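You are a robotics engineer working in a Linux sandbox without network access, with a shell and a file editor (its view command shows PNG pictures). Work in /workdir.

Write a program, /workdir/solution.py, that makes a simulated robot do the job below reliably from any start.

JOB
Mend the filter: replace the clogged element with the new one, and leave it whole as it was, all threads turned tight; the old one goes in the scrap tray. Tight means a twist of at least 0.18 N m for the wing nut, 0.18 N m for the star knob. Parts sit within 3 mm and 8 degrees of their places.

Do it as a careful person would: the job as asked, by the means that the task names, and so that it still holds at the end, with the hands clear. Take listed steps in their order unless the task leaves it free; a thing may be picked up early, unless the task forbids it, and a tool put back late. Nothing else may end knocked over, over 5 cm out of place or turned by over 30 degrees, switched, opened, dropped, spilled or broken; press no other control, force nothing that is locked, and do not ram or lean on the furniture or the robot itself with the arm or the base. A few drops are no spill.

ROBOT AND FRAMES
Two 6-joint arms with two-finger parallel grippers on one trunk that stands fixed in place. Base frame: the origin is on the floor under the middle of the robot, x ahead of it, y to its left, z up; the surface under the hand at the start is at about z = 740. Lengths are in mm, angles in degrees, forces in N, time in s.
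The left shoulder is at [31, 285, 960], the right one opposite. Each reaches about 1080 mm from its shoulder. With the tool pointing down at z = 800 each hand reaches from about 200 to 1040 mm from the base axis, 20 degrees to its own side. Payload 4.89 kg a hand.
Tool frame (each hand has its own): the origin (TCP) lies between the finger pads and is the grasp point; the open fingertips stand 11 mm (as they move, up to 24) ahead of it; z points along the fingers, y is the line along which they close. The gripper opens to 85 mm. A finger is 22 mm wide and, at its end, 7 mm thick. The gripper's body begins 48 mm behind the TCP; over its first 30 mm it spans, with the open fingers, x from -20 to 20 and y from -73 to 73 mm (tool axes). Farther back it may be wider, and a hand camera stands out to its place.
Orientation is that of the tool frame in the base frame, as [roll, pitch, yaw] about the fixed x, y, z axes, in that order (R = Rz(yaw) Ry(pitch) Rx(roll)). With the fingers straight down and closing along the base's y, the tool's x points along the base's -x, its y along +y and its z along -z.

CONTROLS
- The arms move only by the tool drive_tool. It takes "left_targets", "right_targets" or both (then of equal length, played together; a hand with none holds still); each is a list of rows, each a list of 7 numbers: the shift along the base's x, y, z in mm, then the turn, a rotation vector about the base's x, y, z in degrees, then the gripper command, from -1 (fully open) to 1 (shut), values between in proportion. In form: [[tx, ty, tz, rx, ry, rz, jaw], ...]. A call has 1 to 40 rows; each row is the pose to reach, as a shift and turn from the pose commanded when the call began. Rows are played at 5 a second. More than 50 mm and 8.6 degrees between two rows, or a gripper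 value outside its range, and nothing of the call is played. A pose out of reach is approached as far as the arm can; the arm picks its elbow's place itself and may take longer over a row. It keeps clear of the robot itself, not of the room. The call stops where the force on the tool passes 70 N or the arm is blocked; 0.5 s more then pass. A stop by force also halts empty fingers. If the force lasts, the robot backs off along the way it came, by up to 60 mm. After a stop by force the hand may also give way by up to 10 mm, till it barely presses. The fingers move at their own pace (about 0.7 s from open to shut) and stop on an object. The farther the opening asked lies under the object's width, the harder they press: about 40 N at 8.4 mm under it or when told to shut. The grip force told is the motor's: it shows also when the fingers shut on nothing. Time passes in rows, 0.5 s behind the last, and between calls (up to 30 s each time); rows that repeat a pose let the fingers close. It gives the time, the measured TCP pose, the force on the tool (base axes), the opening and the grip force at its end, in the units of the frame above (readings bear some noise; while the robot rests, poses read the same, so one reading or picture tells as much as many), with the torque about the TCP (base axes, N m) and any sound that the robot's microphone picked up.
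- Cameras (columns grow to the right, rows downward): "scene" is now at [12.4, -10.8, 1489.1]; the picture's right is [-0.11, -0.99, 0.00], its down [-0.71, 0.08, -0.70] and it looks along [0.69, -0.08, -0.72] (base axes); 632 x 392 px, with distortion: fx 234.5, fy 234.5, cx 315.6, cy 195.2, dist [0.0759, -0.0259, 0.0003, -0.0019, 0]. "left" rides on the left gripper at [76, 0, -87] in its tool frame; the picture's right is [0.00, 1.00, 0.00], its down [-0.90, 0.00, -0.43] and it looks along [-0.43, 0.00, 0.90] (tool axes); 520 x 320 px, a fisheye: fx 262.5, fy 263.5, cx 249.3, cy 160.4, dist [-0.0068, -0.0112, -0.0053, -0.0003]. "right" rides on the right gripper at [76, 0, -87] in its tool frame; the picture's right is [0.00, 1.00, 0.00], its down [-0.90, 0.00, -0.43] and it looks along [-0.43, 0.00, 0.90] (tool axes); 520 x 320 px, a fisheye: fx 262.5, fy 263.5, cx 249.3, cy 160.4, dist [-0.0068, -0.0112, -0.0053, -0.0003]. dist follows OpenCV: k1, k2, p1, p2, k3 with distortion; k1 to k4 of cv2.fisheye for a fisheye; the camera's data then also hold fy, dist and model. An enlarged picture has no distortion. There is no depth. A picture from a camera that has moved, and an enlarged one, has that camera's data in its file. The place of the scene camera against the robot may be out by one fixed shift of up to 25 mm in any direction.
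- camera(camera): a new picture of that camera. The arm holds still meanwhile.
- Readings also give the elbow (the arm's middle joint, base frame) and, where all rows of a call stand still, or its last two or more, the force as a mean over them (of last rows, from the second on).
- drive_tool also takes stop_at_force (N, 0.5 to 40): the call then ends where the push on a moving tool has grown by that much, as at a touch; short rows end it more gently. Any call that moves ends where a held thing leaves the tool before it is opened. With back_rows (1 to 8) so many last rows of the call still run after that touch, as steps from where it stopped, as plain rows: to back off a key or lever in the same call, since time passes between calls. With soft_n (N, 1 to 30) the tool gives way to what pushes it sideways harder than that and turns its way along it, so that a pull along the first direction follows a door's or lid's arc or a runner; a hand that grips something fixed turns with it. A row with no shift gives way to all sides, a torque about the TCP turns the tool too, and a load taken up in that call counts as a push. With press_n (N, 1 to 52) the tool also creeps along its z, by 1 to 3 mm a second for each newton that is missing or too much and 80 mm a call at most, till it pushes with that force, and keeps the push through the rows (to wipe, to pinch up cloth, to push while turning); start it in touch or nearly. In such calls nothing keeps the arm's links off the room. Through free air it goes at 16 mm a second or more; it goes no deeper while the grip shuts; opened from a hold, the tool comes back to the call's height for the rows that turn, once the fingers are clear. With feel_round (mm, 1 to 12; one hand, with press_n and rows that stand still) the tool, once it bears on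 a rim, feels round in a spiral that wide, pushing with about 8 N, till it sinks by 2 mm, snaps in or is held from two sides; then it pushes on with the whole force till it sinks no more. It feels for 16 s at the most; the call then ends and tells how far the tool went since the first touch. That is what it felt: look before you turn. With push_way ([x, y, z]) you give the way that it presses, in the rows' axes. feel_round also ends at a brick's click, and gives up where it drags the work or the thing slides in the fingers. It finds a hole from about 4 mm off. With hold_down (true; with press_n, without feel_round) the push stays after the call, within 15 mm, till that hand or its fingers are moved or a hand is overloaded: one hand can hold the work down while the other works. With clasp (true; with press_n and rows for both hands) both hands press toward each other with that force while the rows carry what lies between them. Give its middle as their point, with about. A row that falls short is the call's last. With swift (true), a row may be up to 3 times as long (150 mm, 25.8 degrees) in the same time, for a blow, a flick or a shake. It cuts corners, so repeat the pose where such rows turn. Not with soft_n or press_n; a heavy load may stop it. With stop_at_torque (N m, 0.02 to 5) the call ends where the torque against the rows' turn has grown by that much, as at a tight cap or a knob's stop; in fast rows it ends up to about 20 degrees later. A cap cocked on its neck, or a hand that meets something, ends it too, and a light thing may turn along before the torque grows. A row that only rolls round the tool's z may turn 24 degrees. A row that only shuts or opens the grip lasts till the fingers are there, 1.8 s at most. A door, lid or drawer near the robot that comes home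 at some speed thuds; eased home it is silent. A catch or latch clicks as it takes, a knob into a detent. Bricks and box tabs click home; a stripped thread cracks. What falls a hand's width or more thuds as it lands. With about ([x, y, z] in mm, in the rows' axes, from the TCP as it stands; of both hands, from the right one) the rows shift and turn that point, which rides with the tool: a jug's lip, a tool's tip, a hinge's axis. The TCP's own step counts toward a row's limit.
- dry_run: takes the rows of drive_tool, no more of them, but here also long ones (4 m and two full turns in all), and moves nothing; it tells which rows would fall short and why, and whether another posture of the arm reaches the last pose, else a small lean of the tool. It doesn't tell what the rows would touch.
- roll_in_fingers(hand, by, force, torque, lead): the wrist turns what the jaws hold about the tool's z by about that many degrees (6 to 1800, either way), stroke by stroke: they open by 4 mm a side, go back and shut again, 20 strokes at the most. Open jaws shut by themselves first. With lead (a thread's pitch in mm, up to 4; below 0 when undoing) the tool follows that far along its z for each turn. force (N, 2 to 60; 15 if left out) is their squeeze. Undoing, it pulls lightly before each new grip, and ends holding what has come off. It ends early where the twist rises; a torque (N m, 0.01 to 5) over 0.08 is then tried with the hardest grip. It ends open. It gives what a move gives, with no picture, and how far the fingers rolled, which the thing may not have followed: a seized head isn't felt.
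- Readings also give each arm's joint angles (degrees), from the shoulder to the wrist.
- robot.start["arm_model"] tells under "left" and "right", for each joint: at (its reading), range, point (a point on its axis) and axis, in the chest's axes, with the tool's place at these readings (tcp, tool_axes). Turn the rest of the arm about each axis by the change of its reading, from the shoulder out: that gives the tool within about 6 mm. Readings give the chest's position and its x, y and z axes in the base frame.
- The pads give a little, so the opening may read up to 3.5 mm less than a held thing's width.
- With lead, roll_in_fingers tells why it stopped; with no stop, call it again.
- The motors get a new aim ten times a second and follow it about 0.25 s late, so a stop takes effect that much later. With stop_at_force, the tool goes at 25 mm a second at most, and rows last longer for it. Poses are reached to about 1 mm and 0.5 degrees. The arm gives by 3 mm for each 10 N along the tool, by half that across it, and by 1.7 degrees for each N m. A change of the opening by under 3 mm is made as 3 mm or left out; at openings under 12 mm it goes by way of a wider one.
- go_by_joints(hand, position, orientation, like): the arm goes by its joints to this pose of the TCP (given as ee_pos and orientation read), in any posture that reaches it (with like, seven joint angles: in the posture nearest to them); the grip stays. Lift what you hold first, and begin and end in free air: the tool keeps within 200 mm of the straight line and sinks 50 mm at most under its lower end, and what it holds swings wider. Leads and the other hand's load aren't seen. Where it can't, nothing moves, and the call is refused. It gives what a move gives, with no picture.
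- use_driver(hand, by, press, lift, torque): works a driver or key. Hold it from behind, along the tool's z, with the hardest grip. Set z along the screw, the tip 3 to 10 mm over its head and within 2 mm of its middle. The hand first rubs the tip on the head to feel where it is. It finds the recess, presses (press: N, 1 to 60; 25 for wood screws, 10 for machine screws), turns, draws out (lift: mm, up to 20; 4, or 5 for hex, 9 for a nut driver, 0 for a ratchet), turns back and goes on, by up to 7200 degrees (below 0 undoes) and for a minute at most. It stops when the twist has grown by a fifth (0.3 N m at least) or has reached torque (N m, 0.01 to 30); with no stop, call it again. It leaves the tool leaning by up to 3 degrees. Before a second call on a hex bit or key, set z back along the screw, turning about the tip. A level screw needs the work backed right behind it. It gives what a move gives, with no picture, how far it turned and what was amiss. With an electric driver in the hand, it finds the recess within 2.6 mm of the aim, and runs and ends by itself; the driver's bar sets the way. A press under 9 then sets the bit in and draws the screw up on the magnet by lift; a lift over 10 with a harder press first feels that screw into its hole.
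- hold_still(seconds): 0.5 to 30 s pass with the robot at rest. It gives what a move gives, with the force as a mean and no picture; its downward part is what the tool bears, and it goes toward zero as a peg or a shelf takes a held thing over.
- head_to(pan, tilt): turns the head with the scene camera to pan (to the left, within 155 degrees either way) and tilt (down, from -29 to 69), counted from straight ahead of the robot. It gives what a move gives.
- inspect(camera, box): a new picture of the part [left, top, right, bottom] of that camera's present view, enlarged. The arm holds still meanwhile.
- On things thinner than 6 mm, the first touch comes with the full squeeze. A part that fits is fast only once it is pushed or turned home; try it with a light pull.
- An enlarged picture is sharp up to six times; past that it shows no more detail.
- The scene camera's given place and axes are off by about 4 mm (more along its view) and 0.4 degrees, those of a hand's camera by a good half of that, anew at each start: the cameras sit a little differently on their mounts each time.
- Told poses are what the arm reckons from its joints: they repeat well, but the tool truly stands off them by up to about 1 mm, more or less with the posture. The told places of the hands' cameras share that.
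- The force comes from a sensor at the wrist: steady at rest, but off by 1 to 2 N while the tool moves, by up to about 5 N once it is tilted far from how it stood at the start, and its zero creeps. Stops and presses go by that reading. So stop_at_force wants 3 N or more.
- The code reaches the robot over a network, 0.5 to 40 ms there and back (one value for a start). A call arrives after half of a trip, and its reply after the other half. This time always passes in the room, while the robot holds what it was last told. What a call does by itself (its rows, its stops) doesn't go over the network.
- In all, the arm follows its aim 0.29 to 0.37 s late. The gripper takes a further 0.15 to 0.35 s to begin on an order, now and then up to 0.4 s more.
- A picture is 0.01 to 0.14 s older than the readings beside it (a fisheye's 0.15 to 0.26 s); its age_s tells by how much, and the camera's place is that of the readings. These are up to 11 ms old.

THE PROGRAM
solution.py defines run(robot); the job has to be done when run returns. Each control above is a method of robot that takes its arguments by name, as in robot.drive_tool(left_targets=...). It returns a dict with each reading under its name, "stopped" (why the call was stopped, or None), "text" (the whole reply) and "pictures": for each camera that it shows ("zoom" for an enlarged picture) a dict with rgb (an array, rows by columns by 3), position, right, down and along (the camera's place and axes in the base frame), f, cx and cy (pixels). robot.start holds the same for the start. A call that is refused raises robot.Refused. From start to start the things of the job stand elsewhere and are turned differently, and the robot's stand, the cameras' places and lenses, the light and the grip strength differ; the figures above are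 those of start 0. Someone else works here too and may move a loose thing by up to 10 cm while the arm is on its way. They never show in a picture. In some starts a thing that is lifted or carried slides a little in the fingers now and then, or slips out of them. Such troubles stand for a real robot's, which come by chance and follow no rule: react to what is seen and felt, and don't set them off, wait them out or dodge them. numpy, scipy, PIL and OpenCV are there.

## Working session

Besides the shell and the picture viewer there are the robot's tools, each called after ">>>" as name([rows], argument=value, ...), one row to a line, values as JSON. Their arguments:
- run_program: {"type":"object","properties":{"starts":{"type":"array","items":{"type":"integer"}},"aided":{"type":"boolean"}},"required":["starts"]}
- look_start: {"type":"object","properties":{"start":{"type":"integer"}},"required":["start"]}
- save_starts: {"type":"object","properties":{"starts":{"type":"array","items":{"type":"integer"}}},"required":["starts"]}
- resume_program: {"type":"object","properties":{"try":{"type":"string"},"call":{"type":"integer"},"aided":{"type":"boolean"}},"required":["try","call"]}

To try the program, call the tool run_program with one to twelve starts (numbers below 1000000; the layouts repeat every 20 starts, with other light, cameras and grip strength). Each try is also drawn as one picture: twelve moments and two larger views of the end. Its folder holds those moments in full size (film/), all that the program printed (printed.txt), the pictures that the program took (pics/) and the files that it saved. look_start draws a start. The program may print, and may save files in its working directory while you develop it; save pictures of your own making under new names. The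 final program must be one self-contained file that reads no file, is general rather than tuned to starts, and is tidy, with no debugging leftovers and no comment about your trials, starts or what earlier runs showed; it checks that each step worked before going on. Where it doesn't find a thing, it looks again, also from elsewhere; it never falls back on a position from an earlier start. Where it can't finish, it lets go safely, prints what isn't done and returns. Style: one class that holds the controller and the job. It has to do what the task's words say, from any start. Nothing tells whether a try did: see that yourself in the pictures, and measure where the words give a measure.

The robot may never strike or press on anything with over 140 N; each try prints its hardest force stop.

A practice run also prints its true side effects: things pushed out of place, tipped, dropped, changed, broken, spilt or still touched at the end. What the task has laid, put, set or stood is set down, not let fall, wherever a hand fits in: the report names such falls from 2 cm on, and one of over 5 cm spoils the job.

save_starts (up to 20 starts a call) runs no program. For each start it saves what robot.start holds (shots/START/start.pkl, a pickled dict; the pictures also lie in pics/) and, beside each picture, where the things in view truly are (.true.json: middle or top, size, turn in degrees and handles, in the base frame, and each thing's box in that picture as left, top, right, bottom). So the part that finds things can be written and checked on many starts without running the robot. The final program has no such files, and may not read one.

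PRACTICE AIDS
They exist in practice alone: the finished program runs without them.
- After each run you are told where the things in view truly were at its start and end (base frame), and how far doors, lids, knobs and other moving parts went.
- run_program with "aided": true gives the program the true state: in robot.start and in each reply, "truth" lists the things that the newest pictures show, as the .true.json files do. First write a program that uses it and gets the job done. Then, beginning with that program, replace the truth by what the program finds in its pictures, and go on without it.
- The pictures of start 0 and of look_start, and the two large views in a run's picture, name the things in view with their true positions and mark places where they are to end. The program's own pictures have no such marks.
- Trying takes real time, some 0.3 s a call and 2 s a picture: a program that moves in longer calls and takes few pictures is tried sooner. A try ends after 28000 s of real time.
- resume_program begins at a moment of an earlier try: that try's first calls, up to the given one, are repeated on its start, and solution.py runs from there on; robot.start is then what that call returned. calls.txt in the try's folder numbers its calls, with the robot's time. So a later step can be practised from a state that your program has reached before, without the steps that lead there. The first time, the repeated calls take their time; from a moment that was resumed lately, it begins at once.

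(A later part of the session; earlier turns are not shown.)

```bash
cd /workdir && sed -n 1,330p src/d_job.py
```

```text
# ---------------------------------------------------------------- the job

SEEN = 0.4  # the least score of a fit that is believed
MARGIN = 35.0  # kept between a travelling arm and all else
TIGHT = 0.32  # N m
ATTEMPTS = 7


class FilterMender:
    """Works the two arms to change the filter's element."""

    def __init__(self, robot):
        self.robot = robot
        self.readings = dict(robot.start)
        self.hands = [new_hand(side, robot.start) for side in ("left", "right")]
        self.main = None  # the hand that does the fine work on the stud
        self.views = [dict(robot.start["pictures"]["scene"])]
        self.fresh = {}  # each hand's wide view since the last move
        self.axis = np.array([700.0, 0.0, 740.0])  # the stud's foot on the bench; a guess until it is found
        self.knob = new_part("star knob", KNOB, [("red", 18, 17)], seat=166, grip=31, width=32.5, opening=54,
                             period=60, pitch=1.0, travel=6.5)
        self.hood = new_part("hood", HOOD, [("dark", 80, 45)], seat=40, grip=135.5, width=34, opening=58,
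                             leans=(0, -12))
        self.nut = new_part("wing nut", NUT, [("yellow", 10, 12)], seat=120, grip=25.7, width=16, opening=50,
                            period=180, pitch=1.25, travel=7.2)
        self.plate = new_part("retaining plate", PLATE, [], seat=99, grip=35, width=22, opening=48)
        self.old = new_part("clogged element", ELEMENT, [("dark", 40, 29)], seat=40, grip=63, width=58, opening=80,
                            leans=(25, -25))
        self.new = new_part("new element", ELEMENT, [("orange", 45, 29)], seat=40, grip=63, width=58, opening=80,
                            leans=(25, -25))
        self.tray = new_thing("scrap tray", TRAY, [("red", 15, 65)], period=180)
        self.housing = new_thing("housing", HOUSING)
        self.leaflet = new_thing("leaflet", LEAFLET)
        self.parts = [self.knob, self.hood, self.nut, self.plate, self.old, self.new]
        self.things = self.parts + [self.tray, self.housing, self.leaflet]

    # ------------------------------------------------------------ driving

    def reading(self, hand, name):
        return np.array(self.readings[f"{hand.side}_{name}"], float)

    def tool(self, hand):
        return pose_of(self.reading(hand, "ee_pos"), turn("xyz", self.reading(hand, "orientation")))

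    def play(self, hand, aims, openings=None, **guard):
        """Drives a hand through aims in one call; gives whether the guard ended it."""
        poses = tool_pose(aims)
        openings = np.broadcast_to(hand.opening if openings is None else openings, len(aims))
        turns = Rotation.from_matrix(poses[:, :3, :3] @ hand.sent[:3, :3].T).as_rotvec(degrees=True)
        turns[:, 2] = np.unwrap(turns[:, 2], period=360)
        rows = np.column_stack([poses[:, :3, 3] - hand.sent[:3, 3], turns, 1 - 2 * openings / OPEN])
        reply = self.robot.drive_tool(**{f"{hand.side}_targets": rows.tolist()}, **guard)
        self.readings.update(reply)
        self.fresh = {}
        hand.aim, hand.sent, hand.opening = np.array(aims[-1]), poses[-1], openings[-1]
        stop = reply["stopped"] or ("the arm fell short" if "out of reach" in reply["text"] else None)
        if stop is None:
            return False
        reached = aim_of(hand, self.tool(hand))
        if guard and "asked" in stop:
            hand.aim = aim_with(hand.aim, reached[2], reached[3])
            hand.sent = tool_pose(hand.aim)
            return True
        hand.aim, hand.sent = reached, self.tool(hand)
        raise RuntimeError(stop)

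    def move(self, hand, corners):
        """Goes through free air by way of these aims, and comes to rest at the last."""
        aims = np.concatenate([[*steps_between(a, b), b] for a, b in zip([hand.aim, *corners], corners)
                               if not np.allclose(a, b)] + [[corners[-1]]])
        for chunk in np.array_split(aims, math.ceil(len(aims) / 22)):
            self.play(hand, chunk)
        hand.sent = self.tool(hand)

    def set_fingers(self, hand, opening):
        self.play(hand, [hand.aim] * 2, [hand.opening, opening])

    def lower(self, hand, z, step, force=5):
        """Goes straight down to z at the most; gives whether it touched something on the way."""
        aims = steps_between(hand.aim, aim_with(hand.aim, z), step)
        return any(self.play(hand, chunk, stop_at_force=force)
                   for chunk in np.array_split(aims, math.ceil(len(aims) / 40)))

    def touch_down(self, hand, z, beyond):
        """Goes down to meet something at z; a touch well above that is tried again more firmly."""
        touched = self.lower(hand, z - beyond, 3.5)
        if touched and hand.aim[2] > z + 2.5:
            touched = self.lower(hand, z - beyond, 3.5, force=12)
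        return touched

    def rise(self, hand):
        """Goes straight back up to the height from which the hand came down."""
        if hand.aim[2] < hand.hover - 1:
            self.play(hand, [*steps_between(hand.aim, aim_with(hand.aim, hand.hover), 15)]
                      + [aim_with(hand.aim, hand.hover)] * 2)

    # ------------------------------------------------------------ planning

    def gauge(self, hand, other_aim, ignored=()):
        """A function that tells for aims how far the arm and its load stay off all else and the end of reach."""
        names = [thing.name for thing in (*ignored, hand.load) if thing]
        things = cKDTree(np.concatenate([np.zeros((1, 3))] + [
            placed(thing.pose, thing.shape.cloud) for thing in self.things
            if thing.pose is not None and thing.name not in names]))
        arm = cKDTree(arm_balls(self.other(hand), other_aim[None])[0][0])

        def room(aims):
            middles, radii, spare = arm_balls(hand, np.array(aims))
            gaps = np.minimum(things.query(middles, distance_upper_bound=200)[0], arm.query(middles)[0] - 70)
            return np.minimum((gaps - radii).min(1), spare)

        return room

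    def other(self, hand):
        return self.hands[hand is self.hands[0]]

    def travel(self, hand, goal):
        """Takes a hand to an aim along a clear way, with the other hand out of it."""
        other = self.other(hand)
        if goal is not hand.rest and not np.allclose(other.aim, other.rest):
            self.travel(other, other.rest)
        room = self.gauge(hand, other.aim)
        at_start, at_goal = room([hand.aim, goal])
        best, best_spare = None, -np.inf
        for way in routes(hand.aim, goal):
            aims = np.concatenate([steps_between(a, b, 15, 8) for a, b in zip(way, way[1:])])
            gone = np.cumsum(np.linalg.norm(np.diff(aims[:, :3], axis=0, prepend=[hand.aim[:3]]), axis=1))
            wanted = np.minimum(MARGIN, np.minimum(at_start + 0.3 * gone, at_goal + 0.3 * (gone[-1] - gone)))
            gaps = room(aims)
            spare = (gaps - wanted).min()
            if spare > best_spare and gaps.min() > min(at_start - 3, 3):
                best, best_spare = way, spare
            if best_spare > -3:
                break
        if best is None or at_goal < 0:
            raise RuntimeError(f"the {hand.side} hand has no clear way")
        self.move(hand, best[1:])
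        hand.hover = goal[2]

    def on_stud(self, place):
        return apart(place, self.axis) < 15

    def hover_over(self, aim, place):
        """An aim raised so far that the hand, and a part it holds, are clear of what stands at a place."""
        return aim_with(aim, aim[2] + max(70, self.on_stud(place) * (self.axis[2] + STUD + 15 - place[2])))

    def best_aim(self, hand, part, pose, grip, step):
        """The aim that holds a part at a pose, turned by steps to leave room if need be; and that room."""
        place = pose[:3, 3]
        ignored = [part] + [thing for thing in self.things if thing.pose is not None
                            and thing is not self.leaflet and apart(thing.pose[:3, 3], place) < 15]
        room = self.gauge(hand, self.other(hand).rest, ignored)
        unturned = wrap(heading(pose) - heading(tool_pose(aim_for(grip, place, 0)) @ grip), part.period or 360)
        turns = step * np.arange(-(360 // step), 360 // step + 1)
        aims = np.array([aim_for(grip, place, unturned + by) for by in turns])
        hovers = np.array([self.hover_over(aim, place) for aim in aims])
        rooms = np.min([room(aims), room((aims + hovers) / 2), room(hovers)], 0)
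        best = np.argmax(np.minimum(rooms, 50) - 0.05 * abs(turns))
        return aims[best], rooms[best]

    def best_grip(self, hand, part, *places):
        """The way to hold a part that leaves a hand enough room at all these places, and that room."""
        rooms = [min(self.best_aim(hand, part, pose_of(place), grip, 30)[1] for place in places)
                 for grip in ([hand.grip] if hand.load is part else part.grips)]
        best = np.argmax(np.minimum(rooms, 40))
        return part.grips[best], rooms[best]

    def room_at(self, hand, part, *places):
        return self.best_grip(hand, part, *places)[1]

    def free_place(self, part, hands):
        """An open place on the bench near the filter, where these hands can set a part down and take it."""
        others = np.concatenate([placed(thing.pose, thing.shape.cloud) for thing in self.things
                                 if thing.pose is not None and thing is not part])
        places = self.axis + np.concatenate([ring(radius, 0, 36) for radius in (170, 200, 230)])
        gaps = cKDTree(others[:, :2]).query(places[:, :2])[0] - part.shape.radius
        stretch = np.mean([abs(np.linalg.norm(places - hand.shoulder, axis=1) - 650) for hand in hands], 0)
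        merit = np.minimum(gaps, 80) - 0.15 * np.linalg.norm(places - self.axis, axis=1) - 0.05 * stretch
        for i in np.argsort(-merit):
            if gaps[i] > 25 and all(self.room_at(hand, part, places[i]) > 20 for hand in hands):
                return places[i]
        raise RuntimeError(f"there is no room to set the {part.name} down")

    # ------------------------------------------------------------ looking

    def picture(self, hand, point=None, size=0):
        """A picture of a hand's camera; enlarged round a point, if one is given."""
        tool = self.tool(hand)
        if point is None:
            pic = self.robot.camera(camera=hand.side)["pictures"][hand.side]
        else:
            point = placed(np.linalg.inv(tool), point)
            half = np.clip(hand.lens["f"] * size / math.dist(point, hand.lens["position"]), 40, 150)
            middle = np.clip(project(hand.lens, point), half, np.array(hand.lens["rgb"].shape[1::-1]) - half)
            box = np.concatenate([middle - half, middle + half]).astype(int).tolist()
            pic = self.robot.inspect(camera=hand.side, box=box)["pictures"]["zoom"]
        pic = moved(pic, tool @ hand.mount @ np.linalg.inv(tool))
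        return dict(pic, tool=tool, opening=self.reading(hand, "width"))

    def view(self, hand):
        if hand.side not in self.fresh:
            self.fresh[hand.side] = self.picture(hand)
            self.views.append(self.fresh[hand.side])
        return self.fresh[hand.side]

    def match(self, hand, thing, guesses, spread):
        """The pose of a thing near the guesses, as a hand's camera shows it; None if it isn't there."""
        shape = thing.shape
        pic = self.picture(hand, placed(guesses[0], shape.middle), shape.size + spread[0])
        pose, score = fit(pic, shape, guesses, [*spread, 18 if thing.period else 0])
        return pose if score > SEEN else None

    def viewpoints(self, centre):
        """Yields the hands where they are, then one that has gone to each of many places round a centre."""
        yield from self.hands
        z = self.axis[2] + (420 if self.leaflet.pose is None else 330)
        for by in [(0, 0, 0), *ring(170, 0, 4), *ring(340, 0, 6)]:
            aim = np.array([*(centre + by)[:2], z, 0, 0])
            for hand in sorted(self.hands, key=lambda hand: apart(hand.shoulder, aim)):
                if not hand.load and aim[0] > 350 and self.gauge(hand, self.other(hand).rest)([aim])[0] > MARGIN:
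                    hand.opening = OPEN
                    self.travel(hand, aim)
                    yield hand
                    break

    def search(self, thing, height=0):
        """Finds a thing that stands on the bench, or at a height over it."""
        taken = [(other.pose[:3, 3], 0.7 * other.shape.radius) for other in self.things if other.pose is not None
                 and other.name not in (thing.name, "leaflet") and other.shape.radius > 0.9 * thing.shape.radius]
        for hand in self.viewpoints(self.axis if thing.pose is None else thing.pose[:3, 3]):
            view = self.view(hand)
            places = [place for place in sightings(view, thing, self.axis + UP * height, 600)
                      if place[0] > 300 and in_view(view, place + UP * thing.shape.height)
                      and all(apart(place, middle) > radius for middle, radius in taken)]
            for place in places[:2]:
                pose = self.match(hand, thing, stances(thing, place), [25, 25, 0, 0, 0])
                if pose is not None:
                    thing.pose, thing.lost = pose, False
                    return
        raise RuntimeError(f"the {thing.name} is not to be seen")

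    def examine(self, hand, part):
        """Measures a part anew from close over its place."""
        place = part.pose[:3, 3]
        guesses = stances(part, place) if part.period else [part.pose]
        spread = [4, 4, 9, 0, 0] if self.on_stud(place) else [14, 14, 0, 0, 0]
        pose = self.match(hand, part, guesses, spread)
        if pose is None:
            part.lost = True
            raise RuntimeError(f"the {part.name} is not where it was")
        part.pose = pose

    def check_grip(self, hand):
        """Measures how the load lies in the fingers, in which it may have slid or tipped."""
        part, tool = hand.load, self.tool(hand)
        if not self.holds(hand, part):
            raise RuntimeError(f"the {part.name} has left the hand")
        shape, twist = part.shape, 14 if part.period else 0
        pic = self.picture(hand, placed(tool @ hand.grip, shape.middle), shape.size + 12)
        guesses = [tool @ hand.grip @ pose_of([0, 0, 0], turn("z", by)) for by in {0, -1.5 * twist, 1.5 * twist}]
        level, level_score = fit(pic, shape, guesses, [10, 1, 10, 0, 0, twist], tool[:3, :3])
        tipped, tipped_score = fit(pic, shape, [level, tool @ hand.grip], [8, 1, 8, 0, 15, twist], tool[:3, :3])
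        pose, score = (tipped, tipped_score) if tipped_score > 1.06 * level_score else (level, level_score)
        if score > SEEN:
            hand.grip = np.linalg.inv(tool) @ pose
        return score > SEEN

    # ------------------------------------------------------------ getting ready

    def place_filter(self, axis):
        self.axis = np.array(axis)
        self.housing.pose = pose_of(axis)
        for part in self.parts:
            if part is not self.new:
                part.pose = pose_of(self.axis + UP * part.seat)

    def survey(self):
        """Finds the filter, the leaflet that stands in the arms' way, the new element and the tray."""
        whole = new_thing("filter", HOOD, [("red", 145, 17), ("dark", 80, 45)])
        self.search(whole, self.hood.seat)
        self.place_filter(whole.pose[:3, 3] - UP * self.hood.seat)
        for hand in itertools.islice(self.viewpoints(self.axis), 1, 5):
            self.view(hand)
            pose, _ = best_leaflet(self.views, self.axis, 600, 15, np.arange(-180, 180, 7.5))
            pose, score = best_leaflet(self.views, pose[:3, 3], 24, 4, heading(pose) + np.arange(-8, 9))
            if score > 0.3:
                self.leaflet.pose = pose
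                break
        self.search(self.new)
        self.search(self.tray)
        self.main = max(self.hands, key=self.fitness)

    def fitness(self, hand):
        """How well a hand is placed to work on the filter, and then to get the new element."""
        at_filter = self.room_at(hand, self.knob, self.knob.pose[:3, 3])
        at_new = self.room_at(hand, self.new, self.new.pose[:3, 3], self.old.pose[:3, 3])
        return at_filter > 15, at_new > 15, min(at_filter, 2 * at_new)

    def calibrate(self):
        """Feels the knob's height and views it from all round, to learn where the stud and the camera are."""
        hand, knob = self.main, self.knob
        top = self.axis + UP * (knob.seat + KNOB.height)
        hand.opening, hand.mount = OPEN, np.eye(4)
        self.travel(hand, np.array([*top + 80 * UP, facing(hand, top), 0]))
        pose = self.match(hand, knob, stances(knob, top - UP * KNOB.height), [20, 20, 0, 0, 0])
        if pose is None:
            raise RuntimeError("the knob is not on the hood")
        top[:2] = pose[:2, 3]
        hand.opening = 0
        self.move(hand, [np.array([*top + 45 * UP, *hand.aim[3:]])])
        if not self.touch_down(hand, top[2] + TIP, 20):
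            raise RuntimeError("the knob is not felt")
        top[2] = hand.aim[2] - TIP
        self.rise(hand)
        hand.opening = OPEN
        sights = []
        for height, by in (80, 0), (80, -120), (20, -120), (20, 0), (20, 120), (80, 120):
            self.move(hand, [np.array([*top + height * UP, facing(hand, top) + by, 0])])
            pose = self.match(hand, knob, stances(knob, top - UP * KNOB.height), [10, 10, 8, 0, 0])
            if pose is not None:
                sights.append((self.tool(hand), placed(np.linalg.inv(self.tool(hand)) @ pose, UP * KNOB.height)))
        if len(sights) < 5:
            raise RuntimeError("the knob is not seen well")

        def mount(x):
            rotation = turn("xyz", x[3:6])
            return pose_of(x[:3] + (np.eye(3) - rotation) @ hand.lens["position"], rotation)
```

```bash
cd /workdir && sed -n 330,700p src/d_job.py
```

```text
        def misses(x):
            return np.concatenate([(placed(tool @ mount(x), seen) - top - [*x[6:], 0]) / 0.3 for tool, seen in sights]
                                  + [x[:3] / 3, x[3:6] / 0.3])

        x = least_squares(misses, np.zeros(8), loss="soft_l1").x
        hand.mount = mount(x)
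        self.place_filter(top + [*x[6:], -knob.seat - KNOB.height])

    # ------------------------------------------------------------ threads

    def roll(self, hand, yaw, swing, **guard):
        aims = steps_between(hand.aim, aim_with(hand.aim, yaw=yaw), swing=swing)
        return self.play(hand, aims, **guard)

    def regrip(self, hand, part, yaw, z):
        """Lets a part on the stud go, rolls the wrist back to a yaw and grips it again at a height."""
        level = aim_with(hand.aim, z)
        back = steps_between(level, aim_with(level, yaw=yaw), swing=23.5)
        self.play(hand, [level, level, *back, back[-1], back[-1]], [0] + [part.opening] * (len(back) + 2) + [0])
        if not self.holds(hand, part):
            raise RuntimeError(f"the {part.name} is not between the fingers")

    def is_caught(self, hand, z, zero):
        """Whether a thread holds the gripped part down against a light pull from a height."""
        self.play(hand, [aim_with(hand.aim, z + 3.5)] * 4)
        return self.reading(hand, "force")[2] - zero < -3

    def unscrew(self, hand, part, zero):
        end, stroke = facing(hand, hand.aim) + ROLL, 2 * ROLL // part.period * part.period
        z = hand.aim[2]
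        highest = z + part.travel
        for _ in range(round((part.travel / part.pitch + 4) * 360 / stroke)):
            z = min(z + part.pitch * (end - hand.aim[3]) / 360, highest)
            self.roll(hand, end, 23.5)
            if not self.is_caught(hand, z, zero):
                if not self.play(hand, steps_between(hand.aim, aim_with(hand.aim, z + 12), 3), stop_at_force=8):
                    return
            self.regrip(hand, part, end - stroke, z)
        raise RuntimeError(f"the {part.name} does not come off")

    def screw(self, hand, part, zero, slack):
        """Runs a part that rests on its thread down to its seat, and tightens it by small steps."""
        end, stroke = facing(hand, hand.aim) - ROLL, 2 * ROLL // part.period * part.period
        z = hand.aim[2]
        lowest = aim_for(part.grips[0], self.axis + UP * part.seat, 0)[2]
        caught = seated = False
        for _ in range(round((part.travel / part.pitch + 5) * 360 / stroke)):
            lead = part.pitch * (hand.aim[3] - end) / 360
            if not caught:
                self.play(hand, [aim_with(hand.aim, z - 2)])
            seated = seated or self.roll(hand, end, 9, stop_at_torque=0.1)
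            twist = self.reading(hand, "wrist_torque")[2] - slack
            while seated and twist < TIGHT and hand.aim[3] > end + 1:
                step = np.clip((TIGHT - twist) / 0.025, 3, 12)
                self.play(hand, [*steps_between(hand.aim, aim_with(hand.aim, yaw=max(hand.aim[3] - step, end)), swing=6)])
                twist = self.reading(hand, "wrist_torque")[2] - slack
            if twist >= TIGHT:
                return
            seated = twist > 0.07
            caught = caught or self.is_caught(hand, z, zero)
            z = max(z - caught * lead, lowest)
            self.regrip(hand, part, end + stroke, z)
        raise RuntimeError(f"the {part.name} does not tighten")

    # ------------------------------------------------------------ handling

    def holds(self, hand, part):
        return abs(self.reading(hand, "width") - part.width) < 5 and self.reading(hand, "grasp_force") > 5

    def grasp(self, hand, part, grip):
        """Shuts the fingers on a part where it is seen to be; gives the force and twist read just before."""
        step = part.period or 15
        hand.opening = part.opening
        aim, _ = self.best_aim(hand, part, part.pose, grip, step)
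        self.travel(hand, self.hover_over(aim, part.pose[:3, 3]))
        self.examine(hand, part)
        aim, room = self.best_aim(hand, part, part.pose, grip, step)
        if room < 2:
            raise RuntimeError(f"there is no room to take the {part.name}")
        self.move(hand, [aim_with(aim, hand.aim[2])])
        if self.lower(hand, aim[2], 5) and self.lower(hand, aim[2], 5, force=9) and hand.aim[2] > aim[2] + 3:
            raise RuntimeError(f"the fingers met something on their way to the {part.name}")
        zero, slack = self.reading(hand, "force")[2], self.reading(hand, "wrist_torque")[2]
        self.set_fingers(hand, 0)
        if not self.holds(hand, part):
            self.set_fingers(hand, part.opening)
            raise RuntimeError(f"the fingers missed the {part.name}")
        return zero, slack

    def take(self, hand, part, *places):
        """Lifts a part clear, held so that it can be put on these places."""
        zero, _ = self.grasp(hand, part, self.best_grip(hand, part, part.pose[:3, 3], *places)[0])
        grip = np.linalg.inv(self.tool(hand)) @ part.pose
        if part.pitch and self.on_stud(part.pose[:3, 3]):
            self.unscrew(hand, part, zero)
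        hand.load, hand.grip = part, grip
        self.rise(hand)

    def put(self, hand, place):
        """Sets the load down upright on a place; lets go only once it is felt and seen to stand there."""
        part = hand.load
        aim, _ = self.best_aim(hand, part, pose_of(place), hand.grip, 15)
        self.travel(hand, self.hover_over(aim, place))
        self.check_grip(hand)
        aim = aim_for(hand.grip, place, aim[3])
        self.move(hand, [self.hover_over(aim, place)])
        hand.hover = hand.aim[2]
        touched = self.touch_down(hand, aim[2], 8)
        self.check_grip(hand)
        pose = self.tool(hand) @ hand.grip
        if not touched or pose[2, 3] > place[2] + 3:
            raise RuntimeError(f"the {part.name} does not go down on its place")
        part.pose = pose_of([*pose[:2, 3], place[2]], turn("z", heading(pose)))
        hand.load = None
        self.set_fingers(hand, part.opening)
        self.rise(hand)
        self.examine(hand, part)

    def fetch(self, hand, part, *places):
        """Gets a part into a hand; the other hand brings it nearer if need be."""
        other = self.other(hand)
        if part.lost:
            self.search(part)
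        if not (hand.load or other.load) and self.room_at(hand, part, part.pose[:3, 3], *places) < 2:
            self.take(other, part)
        if other.load:
            self.put(other, self.free_place(part, self.hands))
        if not hand.load:
            self.take(hand, part, *places)

    # ------------------------------------------------------------ the steps

    def remove(self, part):
        self.fetch(self.main, part)
        self.put(self.main, self.free_place(part, [self.main]))

    def scrap(self, part):
        self.search(self.tray)
        place = self.tray.pose[:3, 3] + UP * TRAY_FLOOR

        def merit(hand):
            return (self.room_at(hand, part, place) > 2, hand.load is part,
                    min(self.room_at(hand, part, place, part.pose[:3, 3]), 40))

        hand = max(self.main, self.other(self.main), key=merit)
        self.fetch(hand, part, place)
        self.put(hand, place)
        self.search(self.tray)
        if apart(self.tray.pose[:3, 3], part.pose[:3, 3]) > 55:
            raise RuntimeError(f"the {part.name} is not in the tray")

    def install(self, part):
        hand, seat = self.main, self.axis + UP * part.seat
        self.fetch(hand, part, seat)
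        self.put(hand, seat + UP * part.travel)
        if part.pitch:
            self.screw(hand, part, *self.grasp(hand, part, part.grips[0]))
            self.set_fingers(hand, part.opening)
            self.rise(hand)
            self.examine(hand, part)
        if math.dist(part.pose[:3, 3], seat) > 2.8:
            raise RuntimeError(f"the {part.name} is not on its seat")

    def recover(self):
        """Brings the hands up clear after a mishap, and takes note of a load that is lost."""
        for hand in self.hands:
            if hand.load and not self.holds(hand, hand.load):
                part, hand.load = hand.load, None
                under = np.array([*placed(self.tool(hand), hand.grip[:3, 3])[:2], self.axis[2]])
                part.pose = pose_of(self.axis + UP * (part.seat + part.travel) if self.on_stud(under) else under)
            if not hand.load and hand.opening == 0:
                self.set_fingers(hand, min(OPEN, self.reading(hand, "width") + 25))
            self.rise(hand)

    def persist(self, action, *arguments):
        """Tries an action until it works; gives whether it did."""
        for attempt in range(ATTEMPTS):
            try:
                if attempt:
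                    self.recover()
                action(*arguments)
                return True
            except (RuntimeError, self.robot.Refused) as trouble:
                print("trouble:", trouble)
        return False

    def withdraw(self):
        """Sets down what is still held, and takes both hands away."""
        self.recover()
        for hand in self.hands:
            if hand.load:
                self.put(hand, self.free_place(hand.load, [hand]))
        for hand in self.hands:
            self.travel(hand, hand.rest)

    def run(self):
        covers = [self.knob, self.hood, self.nut, self.plate]
        steps = [("find the things", self.survey), ("measure the filter", self.calibrate)]
        steps += [(f"take the {part.name} off", self.remove, part) for part in covers]
        steps += [("put the clogged element in the tray", self.scrap, self.old)]
        steps += [(f"fit the {part.name}", self.install, part) for part in [self.new, *reversed(covers)]]
        while steps and self.persist(*steps[0][1:]):
            print("done:", steps.pop(0)[0])
        if not self.persist(self.withdraw):
            steps.append(("take the hands clear",))
        print("not done: " + "; ".join(step[0] for step in steps) if steps else "The filter is mended.")


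def run(robot):
    FilterMender(robot).run()
```

```bash
cd /workdir && cut -c1-230 runs/015_start0/printed.txt; ls runs/015_start0 | head -50
```

```text
[0 0] STEP survey
[2 0]   match l filter [0.63] [ 622.25 -126.6   780.  ] -0 err [2.25 3.4  0.  ] tilt 0
[4 0]   match l new element [0.59] [ 645.61 -261.94  740.  ] -0 err [2.61 6.06 0.  ] tilt 0
[5 0]   match l scrap tray [0.64] [702.08 230.19 740.  ] 90 err [2.08 0.19]
[5 0]   main right leaflet (array([ 885.25, -347.6 ]), -98)
done: find the things
[5 0] STEP calibrate
[8 23]   match r star knob [0.7] [ 622.17 -132.47  906.  ] 30 err [ 2.17 -2.47  0.  ] tilt 0 dyaw 0
[10 28]   touch True +0.0 z 956.0 yaw 15 F [-0.3 -0.3  1. ] Tz 0.0 w 0.0 g 32.6
[13 31]   match r star knob [0.67] [ 622.11 -132.42  906.61] 30 err [ 2.11 -2.42  0.61] tilt 0 dyaw 0
[15 36]   match r star knob [0.67] [ 616.6  -127.87  906.56] 30 err [-3.4   2.13  0.56] tilt 0 dyaw 0
[17 38]   match r star knob [0.67] [ 616.42 -128.12  906.11] 30 err [-3.58  1.88  0.11] tilt 0 dyaw 0
[19 42]   match r star knob [0.68] [ 622.16 -132.38  906.19] 30 err [ 2.16 -2.38  0.19] tilt 0 dyaw 0
[21 47]   match r star knob [0.7] [ 623.23 -125.44  906.18] 30 err [3.23 4.56 0.18] tilt 0 dyaw 0
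[23 49]   match r star knob [0.67] [ 623.08 -125.45  906.58] 30 err [3.08 4.55 0.58] tilt 0 dyaw 0
[23 49]   axis [ 620.6  -128.61  740.  ] mount [0.56 4.06 0.41] [ 0.02 -0.03 -0.03]
done: measure the filter
[23 49] STEP remove star knob
[25 54]   match r star knob [0.69] [ 620.56 -128.68  905.89] 30 err [ 0.56  1.32 -0.11] tilt 0 dyaw 0
[28 62]   grasp r star knob [ 620.56 -128.68  936.89  -29.64    0.  ] z 937.3 yaw -30 F [-1.3 -3.4  1.3] Tz -0.02 w 32.8 g 39.6
[52 140]   unscrew -6N -7N -7N -6N -6N -7N -7N -1N
[56 149]   grip star knob [0.69, 0.69] True moved [-2.46 -0.15  0.62] lean 0.0 foot [494.52  23.77 809.47] err [ 1.56  1.75 -0.53] tilt 0 dyaw 0
[58 157]   touch True -0.6 z 771.4 yaw 0 F [ 0.6 -0.7  2. ] Tz 0.0 w 32.8 g 40.4
[59 157]   grip star knob [0.68, 0.68] True moved [-0.28  0.08  0.2 ] lean 0.1 foot [491.79  24.35 739.16] err [ 0.82  1.33 -0.84] tilt 0 dyaw 0
[62 162]   match r star knob [0.69] [491.34  24.35 740.  ] 0 err [0.34 1.35 0.  ] tilt 0 dyaw 0
done: take the star knob off
[62 162] STEP remove hood
[64 166]   match r hood [0.71] [ 620.67 -129.25  779.43] -0 err [ 0.67  0.75 -0.57] tilt 0
[67 176]   grasp r hood [ 620.67 -129.25  914.93    0.      0.  ] z 915.1 yaw 0 F [ 0.  -1.5  0.6] Tz 0.01 w 34.4 g 39.7
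[70 183]   grip hood [0.68, 0.68] True moved [0.32 1.17 0.05] lean -0.3 foot [394.22 -87.61 810.08] err [ 1.    1.5  -0.92] tilt 0
[72 190]   touch True -0.7 z 875.0 yaw -0 F [ 0.4 -0.5 -1.4] Tz -0.01 w 34.4 g 39.4
[73 190]   grip hood [0.65, 0.54] True moved [-0.23  0.02 -0.16] lean -0.3 foot [393.66 -88.79 739.44] err [ 0.99  1.32 -0.56] tilt 0
[76 194]   match r hood [0.71] [392.88 -88.61 740.  ] -0 err [-0.12  1.39  0.  ] tilt 0
done: take the hood off
[76 194] STEP remove wing nut
[78 198]   match r wing nut [0.65] [ 620.27 -128.74  860.27] 90 err [0.27 1.26 0.27] tilt 0 dyaw 0
[81 208]   grasp r wing nut [ 620.27 -128.74  885.97  -89.66    0.  ] z 886.4 yaw -90 F [-0.3 -0.8  0.7] Tz 0.03 w 16.0 g 39.9
[117 305]   unscrew -7N -7N -6N -6N -5N -6N -9N -6N -6N -6N -7N -1N
[121 316]   grip wing nut [0.65, 0.65] True moved [-0.88  0.92  0.29] lean -0.0 foot [ 520.93 -301.06  809.38] err [ 0.96  1.93 -0.62] tilt 0 dyaw 0
[123 323]   touch True +0.1 z 766.5 yaw -0 F [0.7 0.  1. ] Tz 0.0 w 16.0 g 40.1
[124 323]   grip wing nut [0.67, 0.67] True moved [ 0.44 -0.2   0.09] lean -0.0 foot [ 520.4  -301.91  740.  ] err [ 0.44  1.06 -0.  ] tilt 0 dyaw -0
[127 328]   match r wing nut [0.7] [ 520.65 -302.03  740.  ] 157 err [0.65 0.97 0.  ] tilt 0 dyaw 0
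done: take the wing nut off
[127 328] STEP remove retaining plate
[129 332]   match r retaining plate [0.64] [ 620.65 -128.58  839.34] -0 err [0.65 1.42 0.84] tilt 0
[132 340]   grasp r retaining plate [ 620.65 -128.58  874.34    0.      0.  ] z 874.1 yaw 0 F [ 1.4 -2.4 -0.3] Tz 0.0 w 22.0 g 39.9
[135 346]   grip retaining plate [0.66, 0.65] True moved [0.54 0.98 0.18] lean -0.1 foot [767.79  49.02 809.46] err [ 0.83  1.99 -0.04] tilt 0
[137 353]   touch True +0.3 z 775.2 yaw -0 F [ 1.6 -0.8  0.2] Tz 0.0 w 22.0 g 39.5
[138 353]   grip retaining plate [0.71, 0.71] True moved [ 0.07 -0.34 -0.02] lean -0.1 foot [768.13  47.32 740.28] err [ 0.16  1.3  -0.22] tilt 0
[141 358]   match r retaining plate [0.72] [768.15  47.49 740.  ] -0 err [0.15 1.49 0.5 ] tilt 0
done: take the retaining plate off
[141 358] STEP scrap clogged element
[143 358]   match l scrap tray [0.14] NONE [492.6   23.39 740.  ] 
[145 358]   match r scrap tray [0.64] [700.31 232.19 740.  ] 90 err [0.31 2.19]
[147 363]   match r clogged element [0.68] [ 620.36 -128.67  779.9 ] -0 err [ 0.36  1.33 -0.1 ] tilt 0
[150 374]   grasp r clogged element [ 628.7  -128.67  842.9     0.     25.  ] z 843.5 yaw 0 F [ 0.4 -0.6  1.1] Tz -0.06 w 58.0 g 39.3
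[153 382]   grip clogged element [0.69, 0.69] True moved [1.73 0.97 0.97] lean 25.1 foot [701.   234.92 814.36] err [ 1.    1.92 -0.64] tilt 0
[155 389]   touch True -0.6 z 807.1 yaw -90 F [ 1.4 -0.6  1.1] Tz 0.05 w 58.0 g 39.5
[156 389]   grip clogged element [0.67, 0.68] True moved [ 0.36  0.32 -0.03] lean 25.1 foot [700.21 233.14 743.56] err [ 1.16  2.08 -0.44] tilt 0
[159 393]   match r clogged element [0.69] [699.66 232.67 744.  ] -90 err [0.66 1.67 0.  ] tilt 0
[161 393]   match l scrap tray [0.53] [701.67 243.02 740.  ] 90 err [ 1.67 13.02]
done: put the clogged element in the tray
[161 393] STEP install new element
[163 399]   match r new element [0.73] [ 643.8  -265.76  740.  ] -0 err [0.8  2.24 0.  ] tilt 0
[166 406]   grasp r new element [ 645.95 -273.81  803.    -75.     25.  ] z 803.3 yaw -75 F [ 0.7 -1.4 -0.2] Tz 0.0 w 57.6 g 39.9
[169 412]   grip new element [0.73, 0.73] True moved [-0.41  1.04  0.06] lean 25.0 foot [ 621.03 -128.89  934.15] err [0.31 1.24 0.15] tilt 0
[172 424]   touch True -0.3 z 843.2 yaw -75 F [ 1.6 -0.9  1.5] Tz 0.06 w 57.6 g 39.1
[173 424]   grip new element [0.65, 0.66] True moved [ 0.14 -0.15 -0.05] lean 25.0 foot [ 621.3  -129.11  779.73] err [ 0.31  2.07 -0.27] tilt 0
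[176 430]   match r new element [0.73] [ 621.07 -128.93  780.35] 0 err [0.07 2.07 0.35] tilt 0
done: fit the new element
[176 430] STEP install retaining plate
[178 434]   match r retaining plate [0.72] [768.2  47.4 740. ] -0 err [0.2 1.4 0.5] tilt 0
trouble: the fingers missed the retaining plate
[185 445]   match r retaining plate [0.03] NONE [768.2  47.4 740. ] 
trouble: the retaining plate is not where it was
[187 445]   match l retaining plate [0.41] [ 661.24 -243.28  740.  ] -0 err [ -27.76 -316.28    0.5 ] tilt 0
[190 453]   match r retaining plate [0.05] NONE [ 661.24 -243.28  740.  ] 
trouble: the retaining plate is not where it was
[192 453]   match l retaining plate [0.41] [ 660.8  -242.54  740.  ] -0 err [ -28.2  -315.54    0.5 ] tilt 0
[194 456]   match r retaining plate [0.05] NONE [ 660.8  -242.54  740.  ] 
trouble: the retaining plate is not where it was
[196 456]   match l retaining plate [0.41] [ 660.58 -241.7   740.  ] -0 err [ -28.42 -314.7     0.5 ] tilt 0
[198 459]   match r retaining plate [0.05] NONE [ 660.58 -241.7   740.  ] 
trouble: the retaining plate is not where it was
[200 459]   match l retaining plate [0.41] [ 660.98 -242.82  740.  ] -0 err [ -28.02 -315.82    0.5 ] tilt 0
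[202 462]   match r retaining plate [0.04] NONE [ 660.98 -242.82  740.  ] 
trouble: the retaining plate is not where it was
[204 462]   match l retaining plate [0.41] [ 660.91 -242.52  740.  ] -0 err [ -28.09 -315.52    0.5 ] tilt 0
[206 466]   match r retaining plate [0.04] NONE [ 660.91 -242.52  740.  ] 
trouble: the retaining plate is not where it was
[206 466] STEP withdraw
not done: fit the retaining plate; fit the wing nut; fit the hood; fit the star knob
[209 473] END
calls.txt
film
film.png
fits.pkl
pics
printed.txt
solution.py
state_0.pkl
state_127.pkl
state_141.pkl
state_161.pkl
state_176.pkl
state_206.pkl
state_23.pkl
state_5.pkl
state_62.pkl
state_76.pkl
```

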